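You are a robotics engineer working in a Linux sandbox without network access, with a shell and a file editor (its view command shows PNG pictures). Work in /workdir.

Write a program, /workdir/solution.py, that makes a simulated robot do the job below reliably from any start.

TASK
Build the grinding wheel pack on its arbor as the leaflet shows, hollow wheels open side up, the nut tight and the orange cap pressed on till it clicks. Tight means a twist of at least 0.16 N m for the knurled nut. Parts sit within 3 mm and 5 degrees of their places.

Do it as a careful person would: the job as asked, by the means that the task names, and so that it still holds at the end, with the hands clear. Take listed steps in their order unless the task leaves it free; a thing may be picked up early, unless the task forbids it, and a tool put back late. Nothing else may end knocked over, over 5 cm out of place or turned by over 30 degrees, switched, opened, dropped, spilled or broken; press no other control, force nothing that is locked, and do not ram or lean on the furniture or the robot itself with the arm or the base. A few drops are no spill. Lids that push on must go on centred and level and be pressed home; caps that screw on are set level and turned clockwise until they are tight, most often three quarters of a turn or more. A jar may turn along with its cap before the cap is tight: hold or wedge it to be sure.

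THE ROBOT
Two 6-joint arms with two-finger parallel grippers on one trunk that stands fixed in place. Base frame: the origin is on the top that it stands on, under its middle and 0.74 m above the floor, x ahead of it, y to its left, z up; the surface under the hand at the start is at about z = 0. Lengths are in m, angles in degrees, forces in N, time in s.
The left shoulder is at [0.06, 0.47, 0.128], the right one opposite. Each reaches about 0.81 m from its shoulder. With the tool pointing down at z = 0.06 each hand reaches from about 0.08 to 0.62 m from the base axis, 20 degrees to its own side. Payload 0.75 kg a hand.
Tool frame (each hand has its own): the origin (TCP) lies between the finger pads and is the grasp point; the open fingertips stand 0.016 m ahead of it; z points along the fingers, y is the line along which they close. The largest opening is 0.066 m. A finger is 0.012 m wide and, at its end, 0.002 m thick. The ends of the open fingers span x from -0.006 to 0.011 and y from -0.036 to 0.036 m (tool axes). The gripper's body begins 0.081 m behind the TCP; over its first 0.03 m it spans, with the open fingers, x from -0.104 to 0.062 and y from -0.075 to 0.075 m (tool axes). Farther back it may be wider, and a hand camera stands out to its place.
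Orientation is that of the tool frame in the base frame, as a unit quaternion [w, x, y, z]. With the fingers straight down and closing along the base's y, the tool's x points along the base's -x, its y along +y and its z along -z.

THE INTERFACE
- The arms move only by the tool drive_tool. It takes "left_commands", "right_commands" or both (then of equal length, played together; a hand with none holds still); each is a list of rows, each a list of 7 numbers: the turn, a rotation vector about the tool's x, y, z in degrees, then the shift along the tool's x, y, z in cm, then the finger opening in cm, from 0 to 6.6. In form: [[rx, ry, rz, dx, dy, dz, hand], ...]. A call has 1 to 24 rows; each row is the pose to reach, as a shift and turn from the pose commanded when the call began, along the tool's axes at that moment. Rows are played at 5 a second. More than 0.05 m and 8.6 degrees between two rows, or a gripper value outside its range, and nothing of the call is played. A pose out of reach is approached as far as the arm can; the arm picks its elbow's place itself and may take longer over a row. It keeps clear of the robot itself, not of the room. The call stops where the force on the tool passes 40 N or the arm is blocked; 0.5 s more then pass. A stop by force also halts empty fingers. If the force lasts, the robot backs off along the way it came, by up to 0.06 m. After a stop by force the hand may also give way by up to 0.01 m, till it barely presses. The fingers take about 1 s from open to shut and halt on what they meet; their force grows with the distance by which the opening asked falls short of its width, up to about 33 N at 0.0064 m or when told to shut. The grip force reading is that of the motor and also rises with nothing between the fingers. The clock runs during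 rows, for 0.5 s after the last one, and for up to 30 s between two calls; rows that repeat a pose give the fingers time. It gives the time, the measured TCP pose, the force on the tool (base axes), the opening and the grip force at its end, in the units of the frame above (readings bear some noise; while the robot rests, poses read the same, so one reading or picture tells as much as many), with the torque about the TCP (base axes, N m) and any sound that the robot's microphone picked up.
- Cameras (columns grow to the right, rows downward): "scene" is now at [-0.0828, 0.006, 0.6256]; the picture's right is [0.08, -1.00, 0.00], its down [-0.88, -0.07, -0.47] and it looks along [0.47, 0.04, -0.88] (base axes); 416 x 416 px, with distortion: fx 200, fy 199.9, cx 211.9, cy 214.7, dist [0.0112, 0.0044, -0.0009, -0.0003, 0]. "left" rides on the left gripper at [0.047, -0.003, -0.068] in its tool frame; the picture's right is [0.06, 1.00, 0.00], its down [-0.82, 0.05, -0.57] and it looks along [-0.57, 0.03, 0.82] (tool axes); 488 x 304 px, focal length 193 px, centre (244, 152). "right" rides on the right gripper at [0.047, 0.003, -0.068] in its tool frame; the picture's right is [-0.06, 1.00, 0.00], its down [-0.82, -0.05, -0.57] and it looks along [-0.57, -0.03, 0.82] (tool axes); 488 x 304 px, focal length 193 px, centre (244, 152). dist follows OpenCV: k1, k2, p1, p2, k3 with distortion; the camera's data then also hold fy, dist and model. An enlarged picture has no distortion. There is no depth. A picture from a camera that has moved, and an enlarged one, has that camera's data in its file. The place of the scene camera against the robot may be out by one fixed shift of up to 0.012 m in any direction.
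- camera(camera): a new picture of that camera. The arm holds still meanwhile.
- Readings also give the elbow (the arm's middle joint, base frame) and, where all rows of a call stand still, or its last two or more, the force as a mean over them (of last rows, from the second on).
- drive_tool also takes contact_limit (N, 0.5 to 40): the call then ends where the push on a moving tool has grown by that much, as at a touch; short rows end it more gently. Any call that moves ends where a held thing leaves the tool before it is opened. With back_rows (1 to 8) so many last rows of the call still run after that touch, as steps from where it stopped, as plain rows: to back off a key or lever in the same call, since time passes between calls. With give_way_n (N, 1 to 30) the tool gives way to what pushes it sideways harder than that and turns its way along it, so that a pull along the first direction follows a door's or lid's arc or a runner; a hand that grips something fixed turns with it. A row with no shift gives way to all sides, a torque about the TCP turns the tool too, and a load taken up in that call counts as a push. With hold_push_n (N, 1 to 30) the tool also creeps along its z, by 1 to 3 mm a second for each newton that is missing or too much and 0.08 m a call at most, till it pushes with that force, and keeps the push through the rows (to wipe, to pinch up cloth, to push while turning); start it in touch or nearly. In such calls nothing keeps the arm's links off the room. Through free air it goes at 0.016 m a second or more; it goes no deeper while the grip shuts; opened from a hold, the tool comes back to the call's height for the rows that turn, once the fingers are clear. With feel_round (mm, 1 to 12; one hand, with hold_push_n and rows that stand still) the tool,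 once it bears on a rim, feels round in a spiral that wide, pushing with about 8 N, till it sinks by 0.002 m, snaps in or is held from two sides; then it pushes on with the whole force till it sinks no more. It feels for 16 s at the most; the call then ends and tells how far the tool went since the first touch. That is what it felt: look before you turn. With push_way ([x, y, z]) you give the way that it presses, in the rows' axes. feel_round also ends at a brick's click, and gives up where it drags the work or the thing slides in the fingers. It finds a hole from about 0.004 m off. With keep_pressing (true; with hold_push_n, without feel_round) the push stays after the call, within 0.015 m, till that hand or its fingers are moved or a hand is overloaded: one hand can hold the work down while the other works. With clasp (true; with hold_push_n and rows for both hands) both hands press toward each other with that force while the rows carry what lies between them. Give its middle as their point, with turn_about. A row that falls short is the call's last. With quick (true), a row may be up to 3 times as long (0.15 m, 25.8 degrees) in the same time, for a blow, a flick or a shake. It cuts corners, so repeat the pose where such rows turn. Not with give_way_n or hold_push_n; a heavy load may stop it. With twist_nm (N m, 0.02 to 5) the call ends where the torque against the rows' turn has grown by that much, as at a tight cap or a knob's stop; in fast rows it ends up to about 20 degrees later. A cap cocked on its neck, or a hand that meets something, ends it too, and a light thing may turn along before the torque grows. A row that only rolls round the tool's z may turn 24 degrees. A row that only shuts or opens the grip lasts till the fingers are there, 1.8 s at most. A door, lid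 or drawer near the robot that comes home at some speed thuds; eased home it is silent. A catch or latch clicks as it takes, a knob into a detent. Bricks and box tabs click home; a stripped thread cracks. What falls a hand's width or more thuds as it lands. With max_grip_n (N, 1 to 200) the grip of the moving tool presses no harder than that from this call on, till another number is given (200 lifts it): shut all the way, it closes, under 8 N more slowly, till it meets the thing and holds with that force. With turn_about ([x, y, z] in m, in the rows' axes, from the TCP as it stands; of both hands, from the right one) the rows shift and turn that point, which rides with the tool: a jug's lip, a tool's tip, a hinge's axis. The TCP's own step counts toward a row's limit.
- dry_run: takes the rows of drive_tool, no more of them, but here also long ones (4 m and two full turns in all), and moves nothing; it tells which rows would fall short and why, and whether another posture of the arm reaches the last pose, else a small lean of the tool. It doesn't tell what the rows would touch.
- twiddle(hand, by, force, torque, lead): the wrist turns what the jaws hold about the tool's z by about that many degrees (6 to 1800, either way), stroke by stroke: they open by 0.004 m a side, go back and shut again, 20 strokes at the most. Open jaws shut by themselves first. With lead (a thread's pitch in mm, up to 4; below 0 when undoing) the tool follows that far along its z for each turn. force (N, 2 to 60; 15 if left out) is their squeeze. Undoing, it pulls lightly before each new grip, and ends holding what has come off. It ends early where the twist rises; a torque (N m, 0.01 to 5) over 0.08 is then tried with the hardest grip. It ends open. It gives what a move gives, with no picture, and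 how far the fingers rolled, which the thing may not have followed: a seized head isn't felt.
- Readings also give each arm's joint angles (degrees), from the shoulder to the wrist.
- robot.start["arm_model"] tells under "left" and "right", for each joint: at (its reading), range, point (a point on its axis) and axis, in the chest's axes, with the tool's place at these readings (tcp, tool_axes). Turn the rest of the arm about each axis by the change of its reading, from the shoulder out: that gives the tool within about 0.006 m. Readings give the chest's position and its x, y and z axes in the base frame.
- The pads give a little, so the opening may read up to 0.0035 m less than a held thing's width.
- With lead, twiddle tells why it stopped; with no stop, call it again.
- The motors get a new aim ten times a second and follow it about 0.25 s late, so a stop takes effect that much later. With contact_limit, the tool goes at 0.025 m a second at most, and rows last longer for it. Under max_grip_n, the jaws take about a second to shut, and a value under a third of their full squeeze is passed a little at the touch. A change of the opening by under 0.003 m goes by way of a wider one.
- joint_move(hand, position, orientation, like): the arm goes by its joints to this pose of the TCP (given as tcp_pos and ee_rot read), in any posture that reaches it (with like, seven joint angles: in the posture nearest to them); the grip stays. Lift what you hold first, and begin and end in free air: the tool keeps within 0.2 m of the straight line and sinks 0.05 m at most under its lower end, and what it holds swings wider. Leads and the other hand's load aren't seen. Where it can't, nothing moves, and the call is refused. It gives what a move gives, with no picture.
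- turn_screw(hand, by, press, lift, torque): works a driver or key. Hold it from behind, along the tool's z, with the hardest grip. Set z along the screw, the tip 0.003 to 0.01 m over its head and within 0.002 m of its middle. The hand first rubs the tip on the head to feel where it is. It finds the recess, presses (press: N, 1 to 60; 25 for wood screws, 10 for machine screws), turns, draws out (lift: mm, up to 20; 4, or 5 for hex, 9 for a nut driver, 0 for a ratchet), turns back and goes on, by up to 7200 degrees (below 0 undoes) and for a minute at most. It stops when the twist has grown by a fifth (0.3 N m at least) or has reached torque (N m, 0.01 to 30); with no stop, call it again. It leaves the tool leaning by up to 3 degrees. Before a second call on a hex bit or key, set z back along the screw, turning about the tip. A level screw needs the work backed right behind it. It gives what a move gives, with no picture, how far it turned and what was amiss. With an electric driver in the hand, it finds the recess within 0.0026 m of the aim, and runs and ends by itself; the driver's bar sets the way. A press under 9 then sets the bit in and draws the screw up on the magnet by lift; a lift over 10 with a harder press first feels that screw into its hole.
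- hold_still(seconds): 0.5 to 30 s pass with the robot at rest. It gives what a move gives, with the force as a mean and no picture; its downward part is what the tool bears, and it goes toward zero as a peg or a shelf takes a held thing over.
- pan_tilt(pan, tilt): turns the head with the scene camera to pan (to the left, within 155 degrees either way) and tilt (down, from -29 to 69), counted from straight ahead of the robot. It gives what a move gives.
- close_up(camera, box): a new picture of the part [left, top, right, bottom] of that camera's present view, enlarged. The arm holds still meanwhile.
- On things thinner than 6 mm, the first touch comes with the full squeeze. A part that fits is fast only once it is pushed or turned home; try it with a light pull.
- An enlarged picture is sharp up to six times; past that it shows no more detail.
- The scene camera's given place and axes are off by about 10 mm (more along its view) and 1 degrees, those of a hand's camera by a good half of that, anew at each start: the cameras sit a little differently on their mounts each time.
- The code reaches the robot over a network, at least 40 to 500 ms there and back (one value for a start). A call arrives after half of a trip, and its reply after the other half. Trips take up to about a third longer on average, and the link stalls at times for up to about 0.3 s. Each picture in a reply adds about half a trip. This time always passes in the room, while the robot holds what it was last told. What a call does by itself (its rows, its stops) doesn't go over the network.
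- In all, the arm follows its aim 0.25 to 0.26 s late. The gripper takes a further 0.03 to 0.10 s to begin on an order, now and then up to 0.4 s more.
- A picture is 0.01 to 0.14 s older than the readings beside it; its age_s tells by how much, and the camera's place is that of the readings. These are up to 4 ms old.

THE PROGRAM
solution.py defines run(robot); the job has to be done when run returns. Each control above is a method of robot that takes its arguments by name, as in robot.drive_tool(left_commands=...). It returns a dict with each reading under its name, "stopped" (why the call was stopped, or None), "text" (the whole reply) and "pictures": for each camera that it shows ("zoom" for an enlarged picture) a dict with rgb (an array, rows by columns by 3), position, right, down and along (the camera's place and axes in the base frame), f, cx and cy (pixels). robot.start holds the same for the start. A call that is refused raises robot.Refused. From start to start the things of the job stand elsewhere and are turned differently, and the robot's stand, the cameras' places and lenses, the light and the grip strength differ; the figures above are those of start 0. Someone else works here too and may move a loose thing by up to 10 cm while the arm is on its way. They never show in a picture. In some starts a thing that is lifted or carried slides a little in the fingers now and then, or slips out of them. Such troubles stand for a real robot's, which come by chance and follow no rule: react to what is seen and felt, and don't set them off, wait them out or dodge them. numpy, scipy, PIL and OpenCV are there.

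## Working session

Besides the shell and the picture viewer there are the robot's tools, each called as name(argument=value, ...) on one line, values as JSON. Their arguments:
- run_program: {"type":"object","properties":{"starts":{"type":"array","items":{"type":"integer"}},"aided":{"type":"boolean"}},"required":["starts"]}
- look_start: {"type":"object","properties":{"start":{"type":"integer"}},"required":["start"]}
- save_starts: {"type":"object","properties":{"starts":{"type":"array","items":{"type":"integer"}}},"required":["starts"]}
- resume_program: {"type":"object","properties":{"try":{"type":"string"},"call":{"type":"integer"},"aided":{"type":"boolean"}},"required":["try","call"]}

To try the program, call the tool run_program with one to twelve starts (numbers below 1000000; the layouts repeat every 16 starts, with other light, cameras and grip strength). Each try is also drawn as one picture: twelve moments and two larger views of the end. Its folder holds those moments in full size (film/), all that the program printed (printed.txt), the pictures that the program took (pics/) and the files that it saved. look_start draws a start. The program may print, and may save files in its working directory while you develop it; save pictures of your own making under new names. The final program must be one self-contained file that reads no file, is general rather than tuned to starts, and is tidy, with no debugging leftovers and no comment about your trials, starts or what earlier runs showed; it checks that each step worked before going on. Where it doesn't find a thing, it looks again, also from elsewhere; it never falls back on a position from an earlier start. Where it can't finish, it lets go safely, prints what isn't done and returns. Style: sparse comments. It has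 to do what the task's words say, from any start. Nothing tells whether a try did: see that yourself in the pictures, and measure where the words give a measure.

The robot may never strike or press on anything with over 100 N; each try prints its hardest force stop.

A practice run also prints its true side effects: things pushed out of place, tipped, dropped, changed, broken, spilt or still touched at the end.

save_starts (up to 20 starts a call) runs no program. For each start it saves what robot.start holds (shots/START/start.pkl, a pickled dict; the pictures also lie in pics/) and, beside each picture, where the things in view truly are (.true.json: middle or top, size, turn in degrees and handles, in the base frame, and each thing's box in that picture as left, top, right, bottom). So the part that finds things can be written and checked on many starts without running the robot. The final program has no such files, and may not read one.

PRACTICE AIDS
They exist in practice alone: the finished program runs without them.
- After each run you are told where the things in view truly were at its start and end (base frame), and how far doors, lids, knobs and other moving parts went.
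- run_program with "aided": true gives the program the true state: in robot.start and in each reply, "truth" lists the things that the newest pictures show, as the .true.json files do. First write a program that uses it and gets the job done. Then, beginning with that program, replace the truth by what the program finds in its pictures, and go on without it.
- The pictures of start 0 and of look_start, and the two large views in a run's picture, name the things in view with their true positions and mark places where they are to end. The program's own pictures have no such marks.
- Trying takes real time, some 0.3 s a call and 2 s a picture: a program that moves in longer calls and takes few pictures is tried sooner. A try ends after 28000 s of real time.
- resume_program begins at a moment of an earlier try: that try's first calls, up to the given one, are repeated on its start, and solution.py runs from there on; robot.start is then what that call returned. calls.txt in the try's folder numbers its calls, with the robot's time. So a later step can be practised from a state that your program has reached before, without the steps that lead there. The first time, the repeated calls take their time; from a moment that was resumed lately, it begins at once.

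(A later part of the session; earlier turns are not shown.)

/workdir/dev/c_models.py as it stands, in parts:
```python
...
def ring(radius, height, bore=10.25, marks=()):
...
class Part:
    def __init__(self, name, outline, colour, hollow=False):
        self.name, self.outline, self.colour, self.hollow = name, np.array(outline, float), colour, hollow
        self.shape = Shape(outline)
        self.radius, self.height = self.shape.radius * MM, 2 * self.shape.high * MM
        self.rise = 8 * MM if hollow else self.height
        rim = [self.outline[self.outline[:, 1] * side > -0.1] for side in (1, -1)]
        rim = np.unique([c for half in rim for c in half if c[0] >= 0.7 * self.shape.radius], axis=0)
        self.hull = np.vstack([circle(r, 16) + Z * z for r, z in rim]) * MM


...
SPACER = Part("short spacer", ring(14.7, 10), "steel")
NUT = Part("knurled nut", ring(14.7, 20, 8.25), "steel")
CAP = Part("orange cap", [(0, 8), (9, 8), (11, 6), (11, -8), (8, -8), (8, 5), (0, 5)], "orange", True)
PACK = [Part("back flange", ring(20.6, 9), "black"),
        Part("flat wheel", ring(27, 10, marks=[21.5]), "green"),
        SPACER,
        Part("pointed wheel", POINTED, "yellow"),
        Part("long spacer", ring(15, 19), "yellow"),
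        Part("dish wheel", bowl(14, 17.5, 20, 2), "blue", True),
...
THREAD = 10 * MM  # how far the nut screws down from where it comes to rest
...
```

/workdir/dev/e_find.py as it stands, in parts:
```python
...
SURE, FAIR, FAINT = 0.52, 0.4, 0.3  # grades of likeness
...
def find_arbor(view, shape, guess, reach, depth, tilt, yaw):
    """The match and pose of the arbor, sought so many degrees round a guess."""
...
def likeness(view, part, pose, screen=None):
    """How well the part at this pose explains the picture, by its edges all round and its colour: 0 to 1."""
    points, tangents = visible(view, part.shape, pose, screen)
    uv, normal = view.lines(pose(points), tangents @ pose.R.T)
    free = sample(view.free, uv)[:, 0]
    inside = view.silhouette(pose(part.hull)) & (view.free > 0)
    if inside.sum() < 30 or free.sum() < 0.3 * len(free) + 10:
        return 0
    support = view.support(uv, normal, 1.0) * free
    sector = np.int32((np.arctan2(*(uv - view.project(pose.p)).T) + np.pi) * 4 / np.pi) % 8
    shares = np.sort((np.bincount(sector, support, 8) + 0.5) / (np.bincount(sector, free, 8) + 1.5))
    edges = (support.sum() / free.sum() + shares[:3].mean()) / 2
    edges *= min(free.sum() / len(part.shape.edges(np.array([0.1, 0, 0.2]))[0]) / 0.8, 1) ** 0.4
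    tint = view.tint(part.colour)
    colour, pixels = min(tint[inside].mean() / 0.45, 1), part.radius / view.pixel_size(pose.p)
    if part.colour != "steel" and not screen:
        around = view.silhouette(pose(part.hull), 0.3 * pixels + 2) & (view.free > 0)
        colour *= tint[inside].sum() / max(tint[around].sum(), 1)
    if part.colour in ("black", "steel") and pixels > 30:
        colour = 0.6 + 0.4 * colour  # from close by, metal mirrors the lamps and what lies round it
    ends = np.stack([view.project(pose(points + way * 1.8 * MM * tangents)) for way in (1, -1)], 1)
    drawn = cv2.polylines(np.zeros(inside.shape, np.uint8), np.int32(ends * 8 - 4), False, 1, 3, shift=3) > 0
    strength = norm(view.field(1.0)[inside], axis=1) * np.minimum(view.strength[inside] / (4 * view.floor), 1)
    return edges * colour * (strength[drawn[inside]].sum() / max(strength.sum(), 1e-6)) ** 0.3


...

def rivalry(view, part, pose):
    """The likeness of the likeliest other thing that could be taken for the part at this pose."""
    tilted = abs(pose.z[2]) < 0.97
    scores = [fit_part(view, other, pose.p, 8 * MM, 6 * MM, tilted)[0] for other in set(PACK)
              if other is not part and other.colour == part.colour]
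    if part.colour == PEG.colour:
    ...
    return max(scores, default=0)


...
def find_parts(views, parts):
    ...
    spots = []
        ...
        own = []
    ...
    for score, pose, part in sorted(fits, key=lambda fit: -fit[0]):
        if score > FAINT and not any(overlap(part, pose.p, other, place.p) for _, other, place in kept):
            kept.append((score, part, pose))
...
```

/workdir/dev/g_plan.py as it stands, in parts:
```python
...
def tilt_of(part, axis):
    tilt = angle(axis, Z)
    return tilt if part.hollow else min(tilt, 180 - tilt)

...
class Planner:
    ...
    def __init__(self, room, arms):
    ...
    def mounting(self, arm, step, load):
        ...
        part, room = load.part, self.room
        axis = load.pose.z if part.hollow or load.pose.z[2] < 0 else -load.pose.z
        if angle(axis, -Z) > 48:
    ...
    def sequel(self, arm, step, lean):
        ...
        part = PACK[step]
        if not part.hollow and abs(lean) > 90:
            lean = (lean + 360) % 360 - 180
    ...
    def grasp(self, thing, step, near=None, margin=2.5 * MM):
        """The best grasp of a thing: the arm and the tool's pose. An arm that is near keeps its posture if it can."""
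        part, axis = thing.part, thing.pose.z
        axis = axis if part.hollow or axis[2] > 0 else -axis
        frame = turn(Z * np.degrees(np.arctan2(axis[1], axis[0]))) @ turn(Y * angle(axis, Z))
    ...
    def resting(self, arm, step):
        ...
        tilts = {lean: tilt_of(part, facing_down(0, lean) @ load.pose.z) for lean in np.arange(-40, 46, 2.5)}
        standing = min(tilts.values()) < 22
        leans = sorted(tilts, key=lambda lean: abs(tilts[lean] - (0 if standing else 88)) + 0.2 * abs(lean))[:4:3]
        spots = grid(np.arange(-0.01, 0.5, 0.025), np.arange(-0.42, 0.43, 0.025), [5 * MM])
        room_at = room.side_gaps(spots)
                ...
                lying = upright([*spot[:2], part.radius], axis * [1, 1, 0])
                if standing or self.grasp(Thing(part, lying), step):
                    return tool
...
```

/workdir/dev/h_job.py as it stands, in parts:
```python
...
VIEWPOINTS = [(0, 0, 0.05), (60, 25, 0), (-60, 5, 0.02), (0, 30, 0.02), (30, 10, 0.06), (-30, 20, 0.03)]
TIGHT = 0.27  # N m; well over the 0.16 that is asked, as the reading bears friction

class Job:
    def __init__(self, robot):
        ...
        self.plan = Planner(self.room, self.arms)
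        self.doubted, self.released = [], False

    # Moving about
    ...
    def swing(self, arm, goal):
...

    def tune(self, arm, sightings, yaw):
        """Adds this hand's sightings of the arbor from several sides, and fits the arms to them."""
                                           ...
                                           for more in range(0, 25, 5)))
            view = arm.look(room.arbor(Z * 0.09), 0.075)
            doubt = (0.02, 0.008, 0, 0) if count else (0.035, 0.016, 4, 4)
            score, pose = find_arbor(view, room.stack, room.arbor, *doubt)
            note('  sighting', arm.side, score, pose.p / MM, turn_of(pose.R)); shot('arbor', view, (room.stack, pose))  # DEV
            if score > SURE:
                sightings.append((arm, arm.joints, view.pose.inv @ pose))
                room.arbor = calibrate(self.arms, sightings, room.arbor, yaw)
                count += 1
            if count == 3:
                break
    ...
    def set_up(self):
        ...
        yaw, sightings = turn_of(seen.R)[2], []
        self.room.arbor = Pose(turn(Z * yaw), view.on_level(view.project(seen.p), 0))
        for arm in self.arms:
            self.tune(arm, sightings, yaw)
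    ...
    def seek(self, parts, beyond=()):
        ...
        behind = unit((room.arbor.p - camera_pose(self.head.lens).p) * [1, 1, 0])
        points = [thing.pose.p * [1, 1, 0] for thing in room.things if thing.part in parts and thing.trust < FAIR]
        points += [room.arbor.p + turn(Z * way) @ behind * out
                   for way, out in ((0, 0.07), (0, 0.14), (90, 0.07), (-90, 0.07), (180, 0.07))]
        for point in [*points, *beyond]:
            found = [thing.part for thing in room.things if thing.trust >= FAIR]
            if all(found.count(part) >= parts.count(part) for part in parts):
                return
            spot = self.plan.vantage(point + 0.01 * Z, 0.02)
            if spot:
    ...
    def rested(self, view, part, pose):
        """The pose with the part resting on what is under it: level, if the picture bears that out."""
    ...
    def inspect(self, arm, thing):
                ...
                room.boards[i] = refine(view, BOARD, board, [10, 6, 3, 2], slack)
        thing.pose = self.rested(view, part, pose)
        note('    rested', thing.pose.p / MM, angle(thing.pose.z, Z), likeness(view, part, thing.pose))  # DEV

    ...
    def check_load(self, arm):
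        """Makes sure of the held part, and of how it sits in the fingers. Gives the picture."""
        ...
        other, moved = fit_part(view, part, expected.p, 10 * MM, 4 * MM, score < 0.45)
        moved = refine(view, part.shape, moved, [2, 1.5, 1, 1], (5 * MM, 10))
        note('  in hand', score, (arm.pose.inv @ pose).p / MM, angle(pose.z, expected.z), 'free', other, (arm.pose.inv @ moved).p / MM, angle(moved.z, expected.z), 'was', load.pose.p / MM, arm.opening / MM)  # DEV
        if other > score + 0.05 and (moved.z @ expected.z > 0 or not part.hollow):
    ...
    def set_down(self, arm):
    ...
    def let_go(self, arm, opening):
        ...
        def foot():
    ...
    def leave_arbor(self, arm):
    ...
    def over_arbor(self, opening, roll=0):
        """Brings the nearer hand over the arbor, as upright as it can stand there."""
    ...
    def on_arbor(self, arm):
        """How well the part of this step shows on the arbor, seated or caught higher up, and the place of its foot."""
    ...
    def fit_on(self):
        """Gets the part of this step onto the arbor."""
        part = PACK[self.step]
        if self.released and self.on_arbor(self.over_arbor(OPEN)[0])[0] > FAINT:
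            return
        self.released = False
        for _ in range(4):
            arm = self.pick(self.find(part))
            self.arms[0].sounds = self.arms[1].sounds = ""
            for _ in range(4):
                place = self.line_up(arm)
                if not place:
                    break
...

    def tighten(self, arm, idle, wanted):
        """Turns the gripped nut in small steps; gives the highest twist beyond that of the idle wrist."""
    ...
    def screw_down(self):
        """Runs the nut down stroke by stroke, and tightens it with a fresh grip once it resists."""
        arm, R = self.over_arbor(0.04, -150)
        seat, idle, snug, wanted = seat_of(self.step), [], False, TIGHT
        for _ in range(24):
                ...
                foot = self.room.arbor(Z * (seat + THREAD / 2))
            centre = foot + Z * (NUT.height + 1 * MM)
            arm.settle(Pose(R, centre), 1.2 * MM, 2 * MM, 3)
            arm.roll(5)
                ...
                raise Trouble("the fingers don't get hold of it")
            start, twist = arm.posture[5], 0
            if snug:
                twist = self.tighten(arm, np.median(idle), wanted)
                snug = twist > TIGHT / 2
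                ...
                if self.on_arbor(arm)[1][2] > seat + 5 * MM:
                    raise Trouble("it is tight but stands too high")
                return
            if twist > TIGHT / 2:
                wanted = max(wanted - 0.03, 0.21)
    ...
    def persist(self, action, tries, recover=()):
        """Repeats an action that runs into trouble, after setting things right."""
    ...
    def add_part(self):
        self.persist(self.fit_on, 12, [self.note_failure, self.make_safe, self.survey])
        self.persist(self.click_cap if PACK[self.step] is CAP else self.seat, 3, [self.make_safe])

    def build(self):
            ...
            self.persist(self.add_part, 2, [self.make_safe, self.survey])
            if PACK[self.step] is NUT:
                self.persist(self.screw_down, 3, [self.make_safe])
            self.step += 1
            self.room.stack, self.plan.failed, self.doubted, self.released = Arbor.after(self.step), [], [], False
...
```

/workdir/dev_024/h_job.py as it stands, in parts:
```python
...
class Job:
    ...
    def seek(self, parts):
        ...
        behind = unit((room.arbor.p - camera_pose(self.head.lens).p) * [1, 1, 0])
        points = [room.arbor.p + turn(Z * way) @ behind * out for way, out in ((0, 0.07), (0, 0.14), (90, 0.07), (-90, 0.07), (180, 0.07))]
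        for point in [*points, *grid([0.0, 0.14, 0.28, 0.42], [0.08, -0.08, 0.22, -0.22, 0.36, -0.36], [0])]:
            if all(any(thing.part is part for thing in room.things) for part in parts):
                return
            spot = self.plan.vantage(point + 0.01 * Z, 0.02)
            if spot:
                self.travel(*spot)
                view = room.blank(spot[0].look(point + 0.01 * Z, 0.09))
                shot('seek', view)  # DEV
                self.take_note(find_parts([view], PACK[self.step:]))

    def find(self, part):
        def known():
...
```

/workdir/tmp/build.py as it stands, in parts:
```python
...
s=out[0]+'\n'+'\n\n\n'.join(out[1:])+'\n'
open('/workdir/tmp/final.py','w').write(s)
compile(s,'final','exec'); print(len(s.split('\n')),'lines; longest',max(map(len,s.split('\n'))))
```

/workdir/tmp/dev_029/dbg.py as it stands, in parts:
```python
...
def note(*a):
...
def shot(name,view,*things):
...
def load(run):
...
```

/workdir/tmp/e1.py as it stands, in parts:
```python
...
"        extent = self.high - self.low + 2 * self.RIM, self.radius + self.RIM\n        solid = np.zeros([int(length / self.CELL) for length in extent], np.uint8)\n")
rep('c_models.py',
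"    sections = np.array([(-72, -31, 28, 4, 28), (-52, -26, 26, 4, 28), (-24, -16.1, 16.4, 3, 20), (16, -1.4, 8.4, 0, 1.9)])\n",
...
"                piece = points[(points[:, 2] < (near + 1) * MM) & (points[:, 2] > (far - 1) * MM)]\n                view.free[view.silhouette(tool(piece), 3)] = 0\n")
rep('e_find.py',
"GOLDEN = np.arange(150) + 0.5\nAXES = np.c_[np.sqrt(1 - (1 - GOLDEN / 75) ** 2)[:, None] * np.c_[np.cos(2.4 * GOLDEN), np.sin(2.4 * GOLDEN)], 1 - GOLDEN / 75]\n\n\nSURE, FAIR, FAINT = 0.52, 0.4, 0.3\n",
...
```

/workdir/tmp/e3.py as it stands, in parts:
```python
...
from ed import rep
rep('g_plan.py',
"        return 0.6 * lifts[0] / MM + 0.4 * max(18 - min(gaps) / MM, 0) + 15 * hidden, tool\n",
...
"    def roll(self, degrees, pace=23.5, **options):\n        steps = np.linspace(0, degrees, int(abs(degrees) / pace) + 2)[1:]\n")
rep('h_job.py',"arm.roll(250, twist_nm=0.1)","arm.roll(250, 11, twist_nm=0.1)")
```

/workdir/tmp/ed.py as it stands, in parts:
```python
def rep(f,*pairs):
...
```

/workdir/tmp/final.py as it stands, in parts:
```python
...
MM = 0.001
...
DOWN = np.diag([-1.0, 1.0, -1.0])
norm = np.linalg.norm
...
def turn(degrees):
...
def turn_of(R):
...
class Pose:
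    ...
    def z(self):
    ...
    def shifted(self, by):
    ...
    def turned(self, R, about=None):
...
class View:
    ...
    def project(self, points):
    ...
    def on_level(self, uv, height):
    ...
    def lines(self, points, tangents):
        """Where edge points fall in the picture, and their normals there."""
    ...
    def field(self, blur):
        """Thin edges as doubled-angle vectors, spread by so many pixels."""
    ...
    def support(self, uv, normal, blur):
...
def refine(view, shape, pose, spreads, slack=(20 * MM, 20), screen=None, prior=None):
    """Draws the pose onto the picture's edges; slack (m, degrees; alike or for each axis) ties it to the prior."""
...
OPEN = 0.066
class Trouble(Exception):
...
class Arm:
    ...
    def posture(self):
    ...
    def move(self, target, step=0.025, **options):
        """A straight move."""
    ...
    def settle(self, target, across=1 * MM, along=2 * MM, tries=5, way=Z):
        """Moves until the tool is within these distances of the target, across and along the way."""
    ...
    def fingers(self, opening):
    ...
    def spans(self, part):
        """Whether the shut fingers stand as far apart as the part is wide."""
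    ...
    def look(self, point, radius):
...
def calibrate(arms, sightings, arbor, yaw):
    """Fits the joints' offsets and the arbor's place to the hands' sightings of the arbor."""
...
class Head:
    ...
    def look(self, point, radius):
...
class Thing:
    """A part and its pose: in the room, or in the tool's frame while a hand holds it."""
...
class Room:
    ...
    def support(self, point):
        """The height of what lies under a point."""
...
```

```bash
cd /workdir; cat tmp/resume.py; cat > tmp/e4.py <<'E'
import sys; sys.path.insert(0,'/workdir/tmp')
from ed import rep
rep('c_models.py',
"""    def __init__(self, name, outline, colour, hollow=False):
        self.name, self.outline, self.colour, self.hollow = name, np.array(outline, float), colour, hollow
""","""    def __init__(self, name, outline, colour, hollow=False, sided=False):
        self.name, self.outline, self.colour = name, np.array(outline, float), colour
        self.hollow, self.sided = hollow, hollow or sided  # sided: it matters which end is up
""",
'ring(14.7, 20, 8.25), "steel")','ring(14.7, 20, 8.25), "steel", sided=True)')
rep('e_find.py',
"""    strength = norm(view.field(1.0)[inside], axis=1) * np.minimum(view.strength[inside] / (4 * view.floor), 1)
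    return edges * colour * (strength[drawn[inside]].sum() / max(strength.sum(), 1e-6)) ** 0.3
""","""    explained, strength = drawn[inside], norm(view.field(1.0)[inside], axis=1)
    if part is NUT:  # its knurl shows as stripes along the axis
        across = view.lines(pose.p, pose.z)[1]
        explained |= view.support(np.argwhere(inside)[:, ::-1] + 0.5, across, 1.0) > 0.8 * np.minimum(strength, 1)
    strength *= np.minimum(view.strength[inside] / (4 * view.floor), 1)
    return edges * colour * (strength[explained].sum() / max(strength.sum(), 1e-6)) ** 0.3
""",
"def rivalry(view, part, pose):",
'''def same_end(part, pose, before):
    """Takes a part whose ends look alike to point as it did before, or else upward."""
    way = before.z if abs(pose.z @ before.z) > 0.8 else Z
    return pose if part.hollow or pose.z @ way >= 0 else pose @ Pose(DOWN)


def rivalry(view, part, pose):''',
"        if score > FAINT and not any(overlap","        if score > 0.8 * FAINT and not any(overlap")
rep('g_plan.py',
"    return tilt if part.hollow else min(tilt, 180 - tilt)","    return tilt if part.sided else min(tilt, 180 - tilt)",
"        axis = load.pose.z if part.hollow or load.pose.z[2] < 0","        axis = load.pose.z if part.sided or load.pose.z[2] < 0",
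"        if not part.hollow and abs(lean) > 90:","        if not part.sided and abs(lean) > 90:",
"        axis = axis if part.hollow or axis[2] > 0 else -axis","        axis = axis if part.sided or axis[2] > 0 else -axis",
"""        standing = min(tilts.values()) < 22
        leans = sorted(tilts, key=lambda lean: abs(tilts[lean] - (0 if standing else 88)) + 0.2 * abs(lean))[:4:3]
""","""        rest = next((rest for rest in (0, 88) if any(abs(tilt - rest) < 22 for tilt in tilts.values())), 180)
        leans = sorted(tilts, key=lambda lean: abs(tilts[lean] - rest) + 0.2 * abs(lean))[:4:3]
""",
"                if standing or self.grasp(","                if rest != 88 or self.grasp(")
rep('h_job.py',
"        self.doubted, self.released = [], False\n",
"        self.doubted, self.released, self.spins, self.strokes = [], False, False, 0\n",
"""        points = [thing.pose.p * [1, 1, 0] for thing in room.things if thing.part in parts and thing.trust < FAIR]
        points += [room.arbor.p + turn(Z * way) @ behind * out
                   for way, out in ((0, 0.07), (0, 0.14), (90, 0.07), (-90, 0.07), (180, 0.07))]
        for point in [*points, *beyond]:
            found = [thing.part for thing in room.things if thing.trust >= FAIR]
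            if all(found.count(part) >= parts.count(part) for part in parts):
                return
""","""        points = [room.arbor.p + turn(Z * way) @ behind * out
                  for way, out in ((0, 0.07), (0, 0.14), (90, 0.07), (-90, 0.07), (180, 0.07))]
        points, visited = [*points, *beyond], []
        while points:
            found = [thing.part for thing in room.things if thing.trust >= FAIR]
            if all(found.count(part) >= parts.count(part) for part in parts):
                return
            unsure = [thing.pose.p * [1, 1, 0] for thing in room.things if thing.part in parts and thing.trust < FAIR]
            unsure = [point for point in unsure if all(norm(point - other) > 0.025 for other in visited)]
            point = (unsure or points).pop(0)
            visited.append(point)
""",
"        thing.pose = self.rested(view, part, pose)\n","        thing.pose = self.rested(view, part, same_end(part, pose, thing.pose))\n",
"""        moved = refine(view, part.shape, moved, [2, 1.5, 1, 1], (5 * MM, 10))
""","""        moved = same_end(part, refine(view, part.shape, moved, [2, 1.5, 1, 1], (5 * MM, 10)), expected)
""",
"""        if self.released and self.on_arbor(self.over_arbor(OPEN)[0])[0] > FAINT:
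            return
        self.released = False
""","""        if self.released and self.on_arbor(self.over_arbor(OPEN)[0])[0] > FAINT:
            if not self.spins:
                return
            self.take_off()
        self.released, self.spins, self.strokes = False, False, 0
""",
"    def tighten(self, arm, idle, wanted):",
'''    def take_off(self):
        """Lifts a nut that doesn't catch the thread off the arbor, and sets it down to be turned over."""
        arm, R = self.over_arbor(0.04)
        arm.settle(Pose(R, self.on_arbor(arm)[1] + Z * NUT_GRIP), 1.2 * MM, 2 * MM, 3)
        arm.fingers(0)
        if not arm.spans(NUT) or arm.move(arm.pose.shifted(15 * MM * Z), 0.008, contact_limit=25):
            self.let_go(arm, 0.04)
            raise Trouble("it neither gets tight nor comes off")
        arm.load = Thing(NUT, Pose(p=Z * (NUT_GRIP - NUT.height / 2)))
        self.leave_arbor(arm)
        self.check_load(arm)
        self.set_down(arm)

    def tighten(self, arm, idle, wanted):''',
'''        """Runs the nut down stroke by stroke, and tightens it with a fresh grip once it resists."""
''','''        """Runs the nut down stroke by stroke, and tightens it with a fresh grip once it resists.
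        False if it has slid down without catching the thread."""
''',
"""            centre = foot + Z * (NUT.height + 1 * MM)
""","""            elif foot[2] < seat + THREAD / 2 and not snug and not 0 < self.strokes < 18:
                return False
            centre = foot + Z * NUT_GRIP
""",
"""            start, twist = arm.posture[5], 0
""","""            start, twist = arm.posture[5], 0
            self.strokes += 1
""",
"""                    raise Trouble("it is tight but stands too high")
                return
""","""                    raise Trouble("it is tight but stands too high")
                return True
""",
"TIGHT = 0.27 ","NUT_GRIP = NUT.height + 1 * MM  # the TCP's height over the nut's foot\nTIGHT = 0.27 ",
"""        self.persist(self.fit_on, 12, [self.note_failure, self.make_safe, self.survey])
        self.persist(self.click_cap if PACK[self.step] is CAP else self.seat, 3, [self.make_safe])
""","""        part = PACK[self.step]
        for _ in range(4):
            self.persist(self.fit_on, 12, [self.note_failure, self.make_safe, self.survey])
            self.persist(self.click_cap if part is CAP else self.seat, 3, [self.make_safe])
            self.spins = part is NUT and not self.persist(self.screw_down, 3, [self.make_safe])
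            if not self.spins:
                return
            note('SPINS')  # DEV
        raise Trouble("it doesn't catch the thread")
""",
"""            if PACK[self.step] is NUT:
                self.persist(self.screw_down, 3, [self.make_safe])
""","",
"""        self.room.arbor = Pose(turn(Z * yaw), view.on_level(view.project(seen.p), 0))
""","""        levelled = seen.turned(swing(seen.z, Z), view.pose.p).p * [1, 1, 0]
        self.room.arbor = Pose(turn(Z * yaw), (levelled + view.on_level(view.project(seen.p), 0)) / 2)
""",
"""            view = arm.look(room.arbor(Z * 0.09), 0.075)
            doubt = (0.02, 0.008, 0, 0) if count else (0.035, 0.016, 4, 4)
            score, pose = find_arbor(view, room.stack, room.arbor, *doubt)
            note('  sighting', arm.side, score, pose.p / MM, turn_of(pose.R)); shot('arbor', view, (room.stack, pose))  # DEV
            if score > SURE:
                sightings.append((arm, arm.joints, view.pose.inv @ pose))
                room.arbor = calibrate(self.arms, sightings, room.arbor, yaw)
                count += 1
""","""            score, seen = self.sight_arbor(arm, count > 0)
            if score > SURE:
                sightings.append((arm, arm.joints, seen))
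                room.arbor = calibrate(self.arms, sightings, room.arbor, yaw)
                count += 1
""",
"    def tune(self, arm, sightings, yaw):",
'''    def sight_arbor(self, arm, known):
        """The arbor's match and its pose in the frame of a hand's camera; sought more widely if need be."""
        room, guess = self.room, self.room.arbor
        if not known:
            wide = arm.look(guess(Z * 0.09), 0.14)
            score, pose = find_arbor(wide, room.stack, guess, 0.075, 0.016, 4, 4)
            note('  wide', arm.side, score, pose.p / MM, turn_of(pose.R))  # DEV
            guess, known = (pose, True) if score > FAIR else (guess, False)
        view = arm.look(guess(Z * 0.09), 0.075)
        score, pose = find_arbor(view, room.stack, guess, *((0.02, 0.008, 0, 0) if known else (0.035, 0.016, 4, 4)))
        note('  sighting', arm.side, score, pose.p / MM, turn_of(pose.R)); shot('arbor', view, (room.stack, pose))  # DEV
        return score, view.pose.inv @ pose

    def tune(self, arm, sightings, yaw):''',
'''"""The arbor's match and its pose in the frame of a hand's camera; sought more widely if need be."""''',
'''"""The arbor's match and its pose in the frame of a hand's camera. Till it is known, a wide look leads."""''')
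E
python3 tmp/e4.py; python3 tmp/build.py; python3 tmp/t105.py | awk '{print $1,$(NF-4),$(NF-3),$NF}' | tr '\n' ';' | cut -c1-900
```

```text
import sys; sys.path.insert(0,'/workdir/dev')
from h_job import *
from dbg import Logged, save_job, keep_views, load_job
import traceback
RUN='/workdir/runs/025_start7'
def run(robot):
    job=load_job(Logged(robot),RUN); keep_views(job)
    job.set_up=job.make_safe
    try:
        job.build(); print('done')
    except Exception as e:
        note(traceback.format_exc()); print('FAILED',job.step,repr(e))
    save_job(job)
1752 lines; longest 120
311 0.41 [319.6 87;316 0.28 [330.2 37;317 0.26 [331.1 35;326 [329. 37.2 88;328 0.42 [319.8 84;333 0.28 [329.9 38;334 0.27 [330.7 34;342 0.34 [339.2 83;344 0.37 [335.6 88;346 0.03 [321.7 67;360 0.36 [317.1 86;380 0.09 [364.5 78;419 0.41 [319.7 84;424 0.29 [322.5 87;425 0.26 [322.7 87;432 0.44 [319.5 85;437 0.28 [329.7 38;438 [334.8 58.8 79;446 0.28 [341.5 84;448 0.34 [336.5 84;454 0.41 [319.4 87;459 [323. 60.6 85;460 0.26 [330.8 34;467 0.43 [319.3 88;472 0.29 [330.5 35;473 [334.8 58.9 79;481 0.34 [336.5 84;483 0.34 [336.4 83;485 0.03 [321.6 68;488 0.19 [331.5 84;499 0.39 [317.2 86;501 0.42 [336.7 88;512 0.27 [330. 51;
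```

```bash
cd /workdir; ls; ls tmp | head -80; cat solution.py; cat tmp/resume.py
```

```text
dev
dev_024
pics
runs
shots
solution.py
start0
tmp
a.png
a.txt
an1.py
an2.py
arb.py
arb2.py
b.png
b.txt
build.py
cal1.pkl
cal1.py
calls.py
col.py
dev_029
drops.py
ds.py
e1.py
e2.py
e3.py
e4.py
ed.py
f1.png
final.py
fing.py
fing2.py
full.py
jt.py
lay.py
leaf.py
m.png
m0.png
m1.png
m2.png
m3.png
map105.pk
mk.py
mont.py
o.jpg
o0.txt
o2.jpg
prof.py
replay.py
resume.py
steel0.pkl
steel1.pkl
sum.sh
t1.py
t105.py
t106.py
t2.py
t3.py
t4.py
t5.py
t6.py
t7.py
t8.py
t9.py
v1.py
v105.py
v2.py
v3.py
v4.py
v5.py
import sys; sys.path.insert(0,'/workdir/dev')
from h_job import *
from dbg import Logged, save_job, keep_views
import traceback
def run(robot):
    job=Job(Logged(robot)); keep_views(job)
    try:
        job.build(); print('done')
    except Exception as e:
        note(traceback.format_exc()); print('FAILED',job.step,repr(e))
    save_job(job)
import sys; sys.path.insert(0,'/workdir/dev')
from h_job import *
from dbg import Logged, save_job, keep_views, load_job
import traceback
RUN='/workdir/runs/025_start7'
def run(robot):
    job=load_job(Logged(robot),RUN); keep_views(job)
    job.set_up=job.make_safe
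    try:
        job.build(); print('done')
    except Exception as e:
        note(traceback.format_exc()); print('FAILED',job.step,repr(e))
    save_job(job)
```

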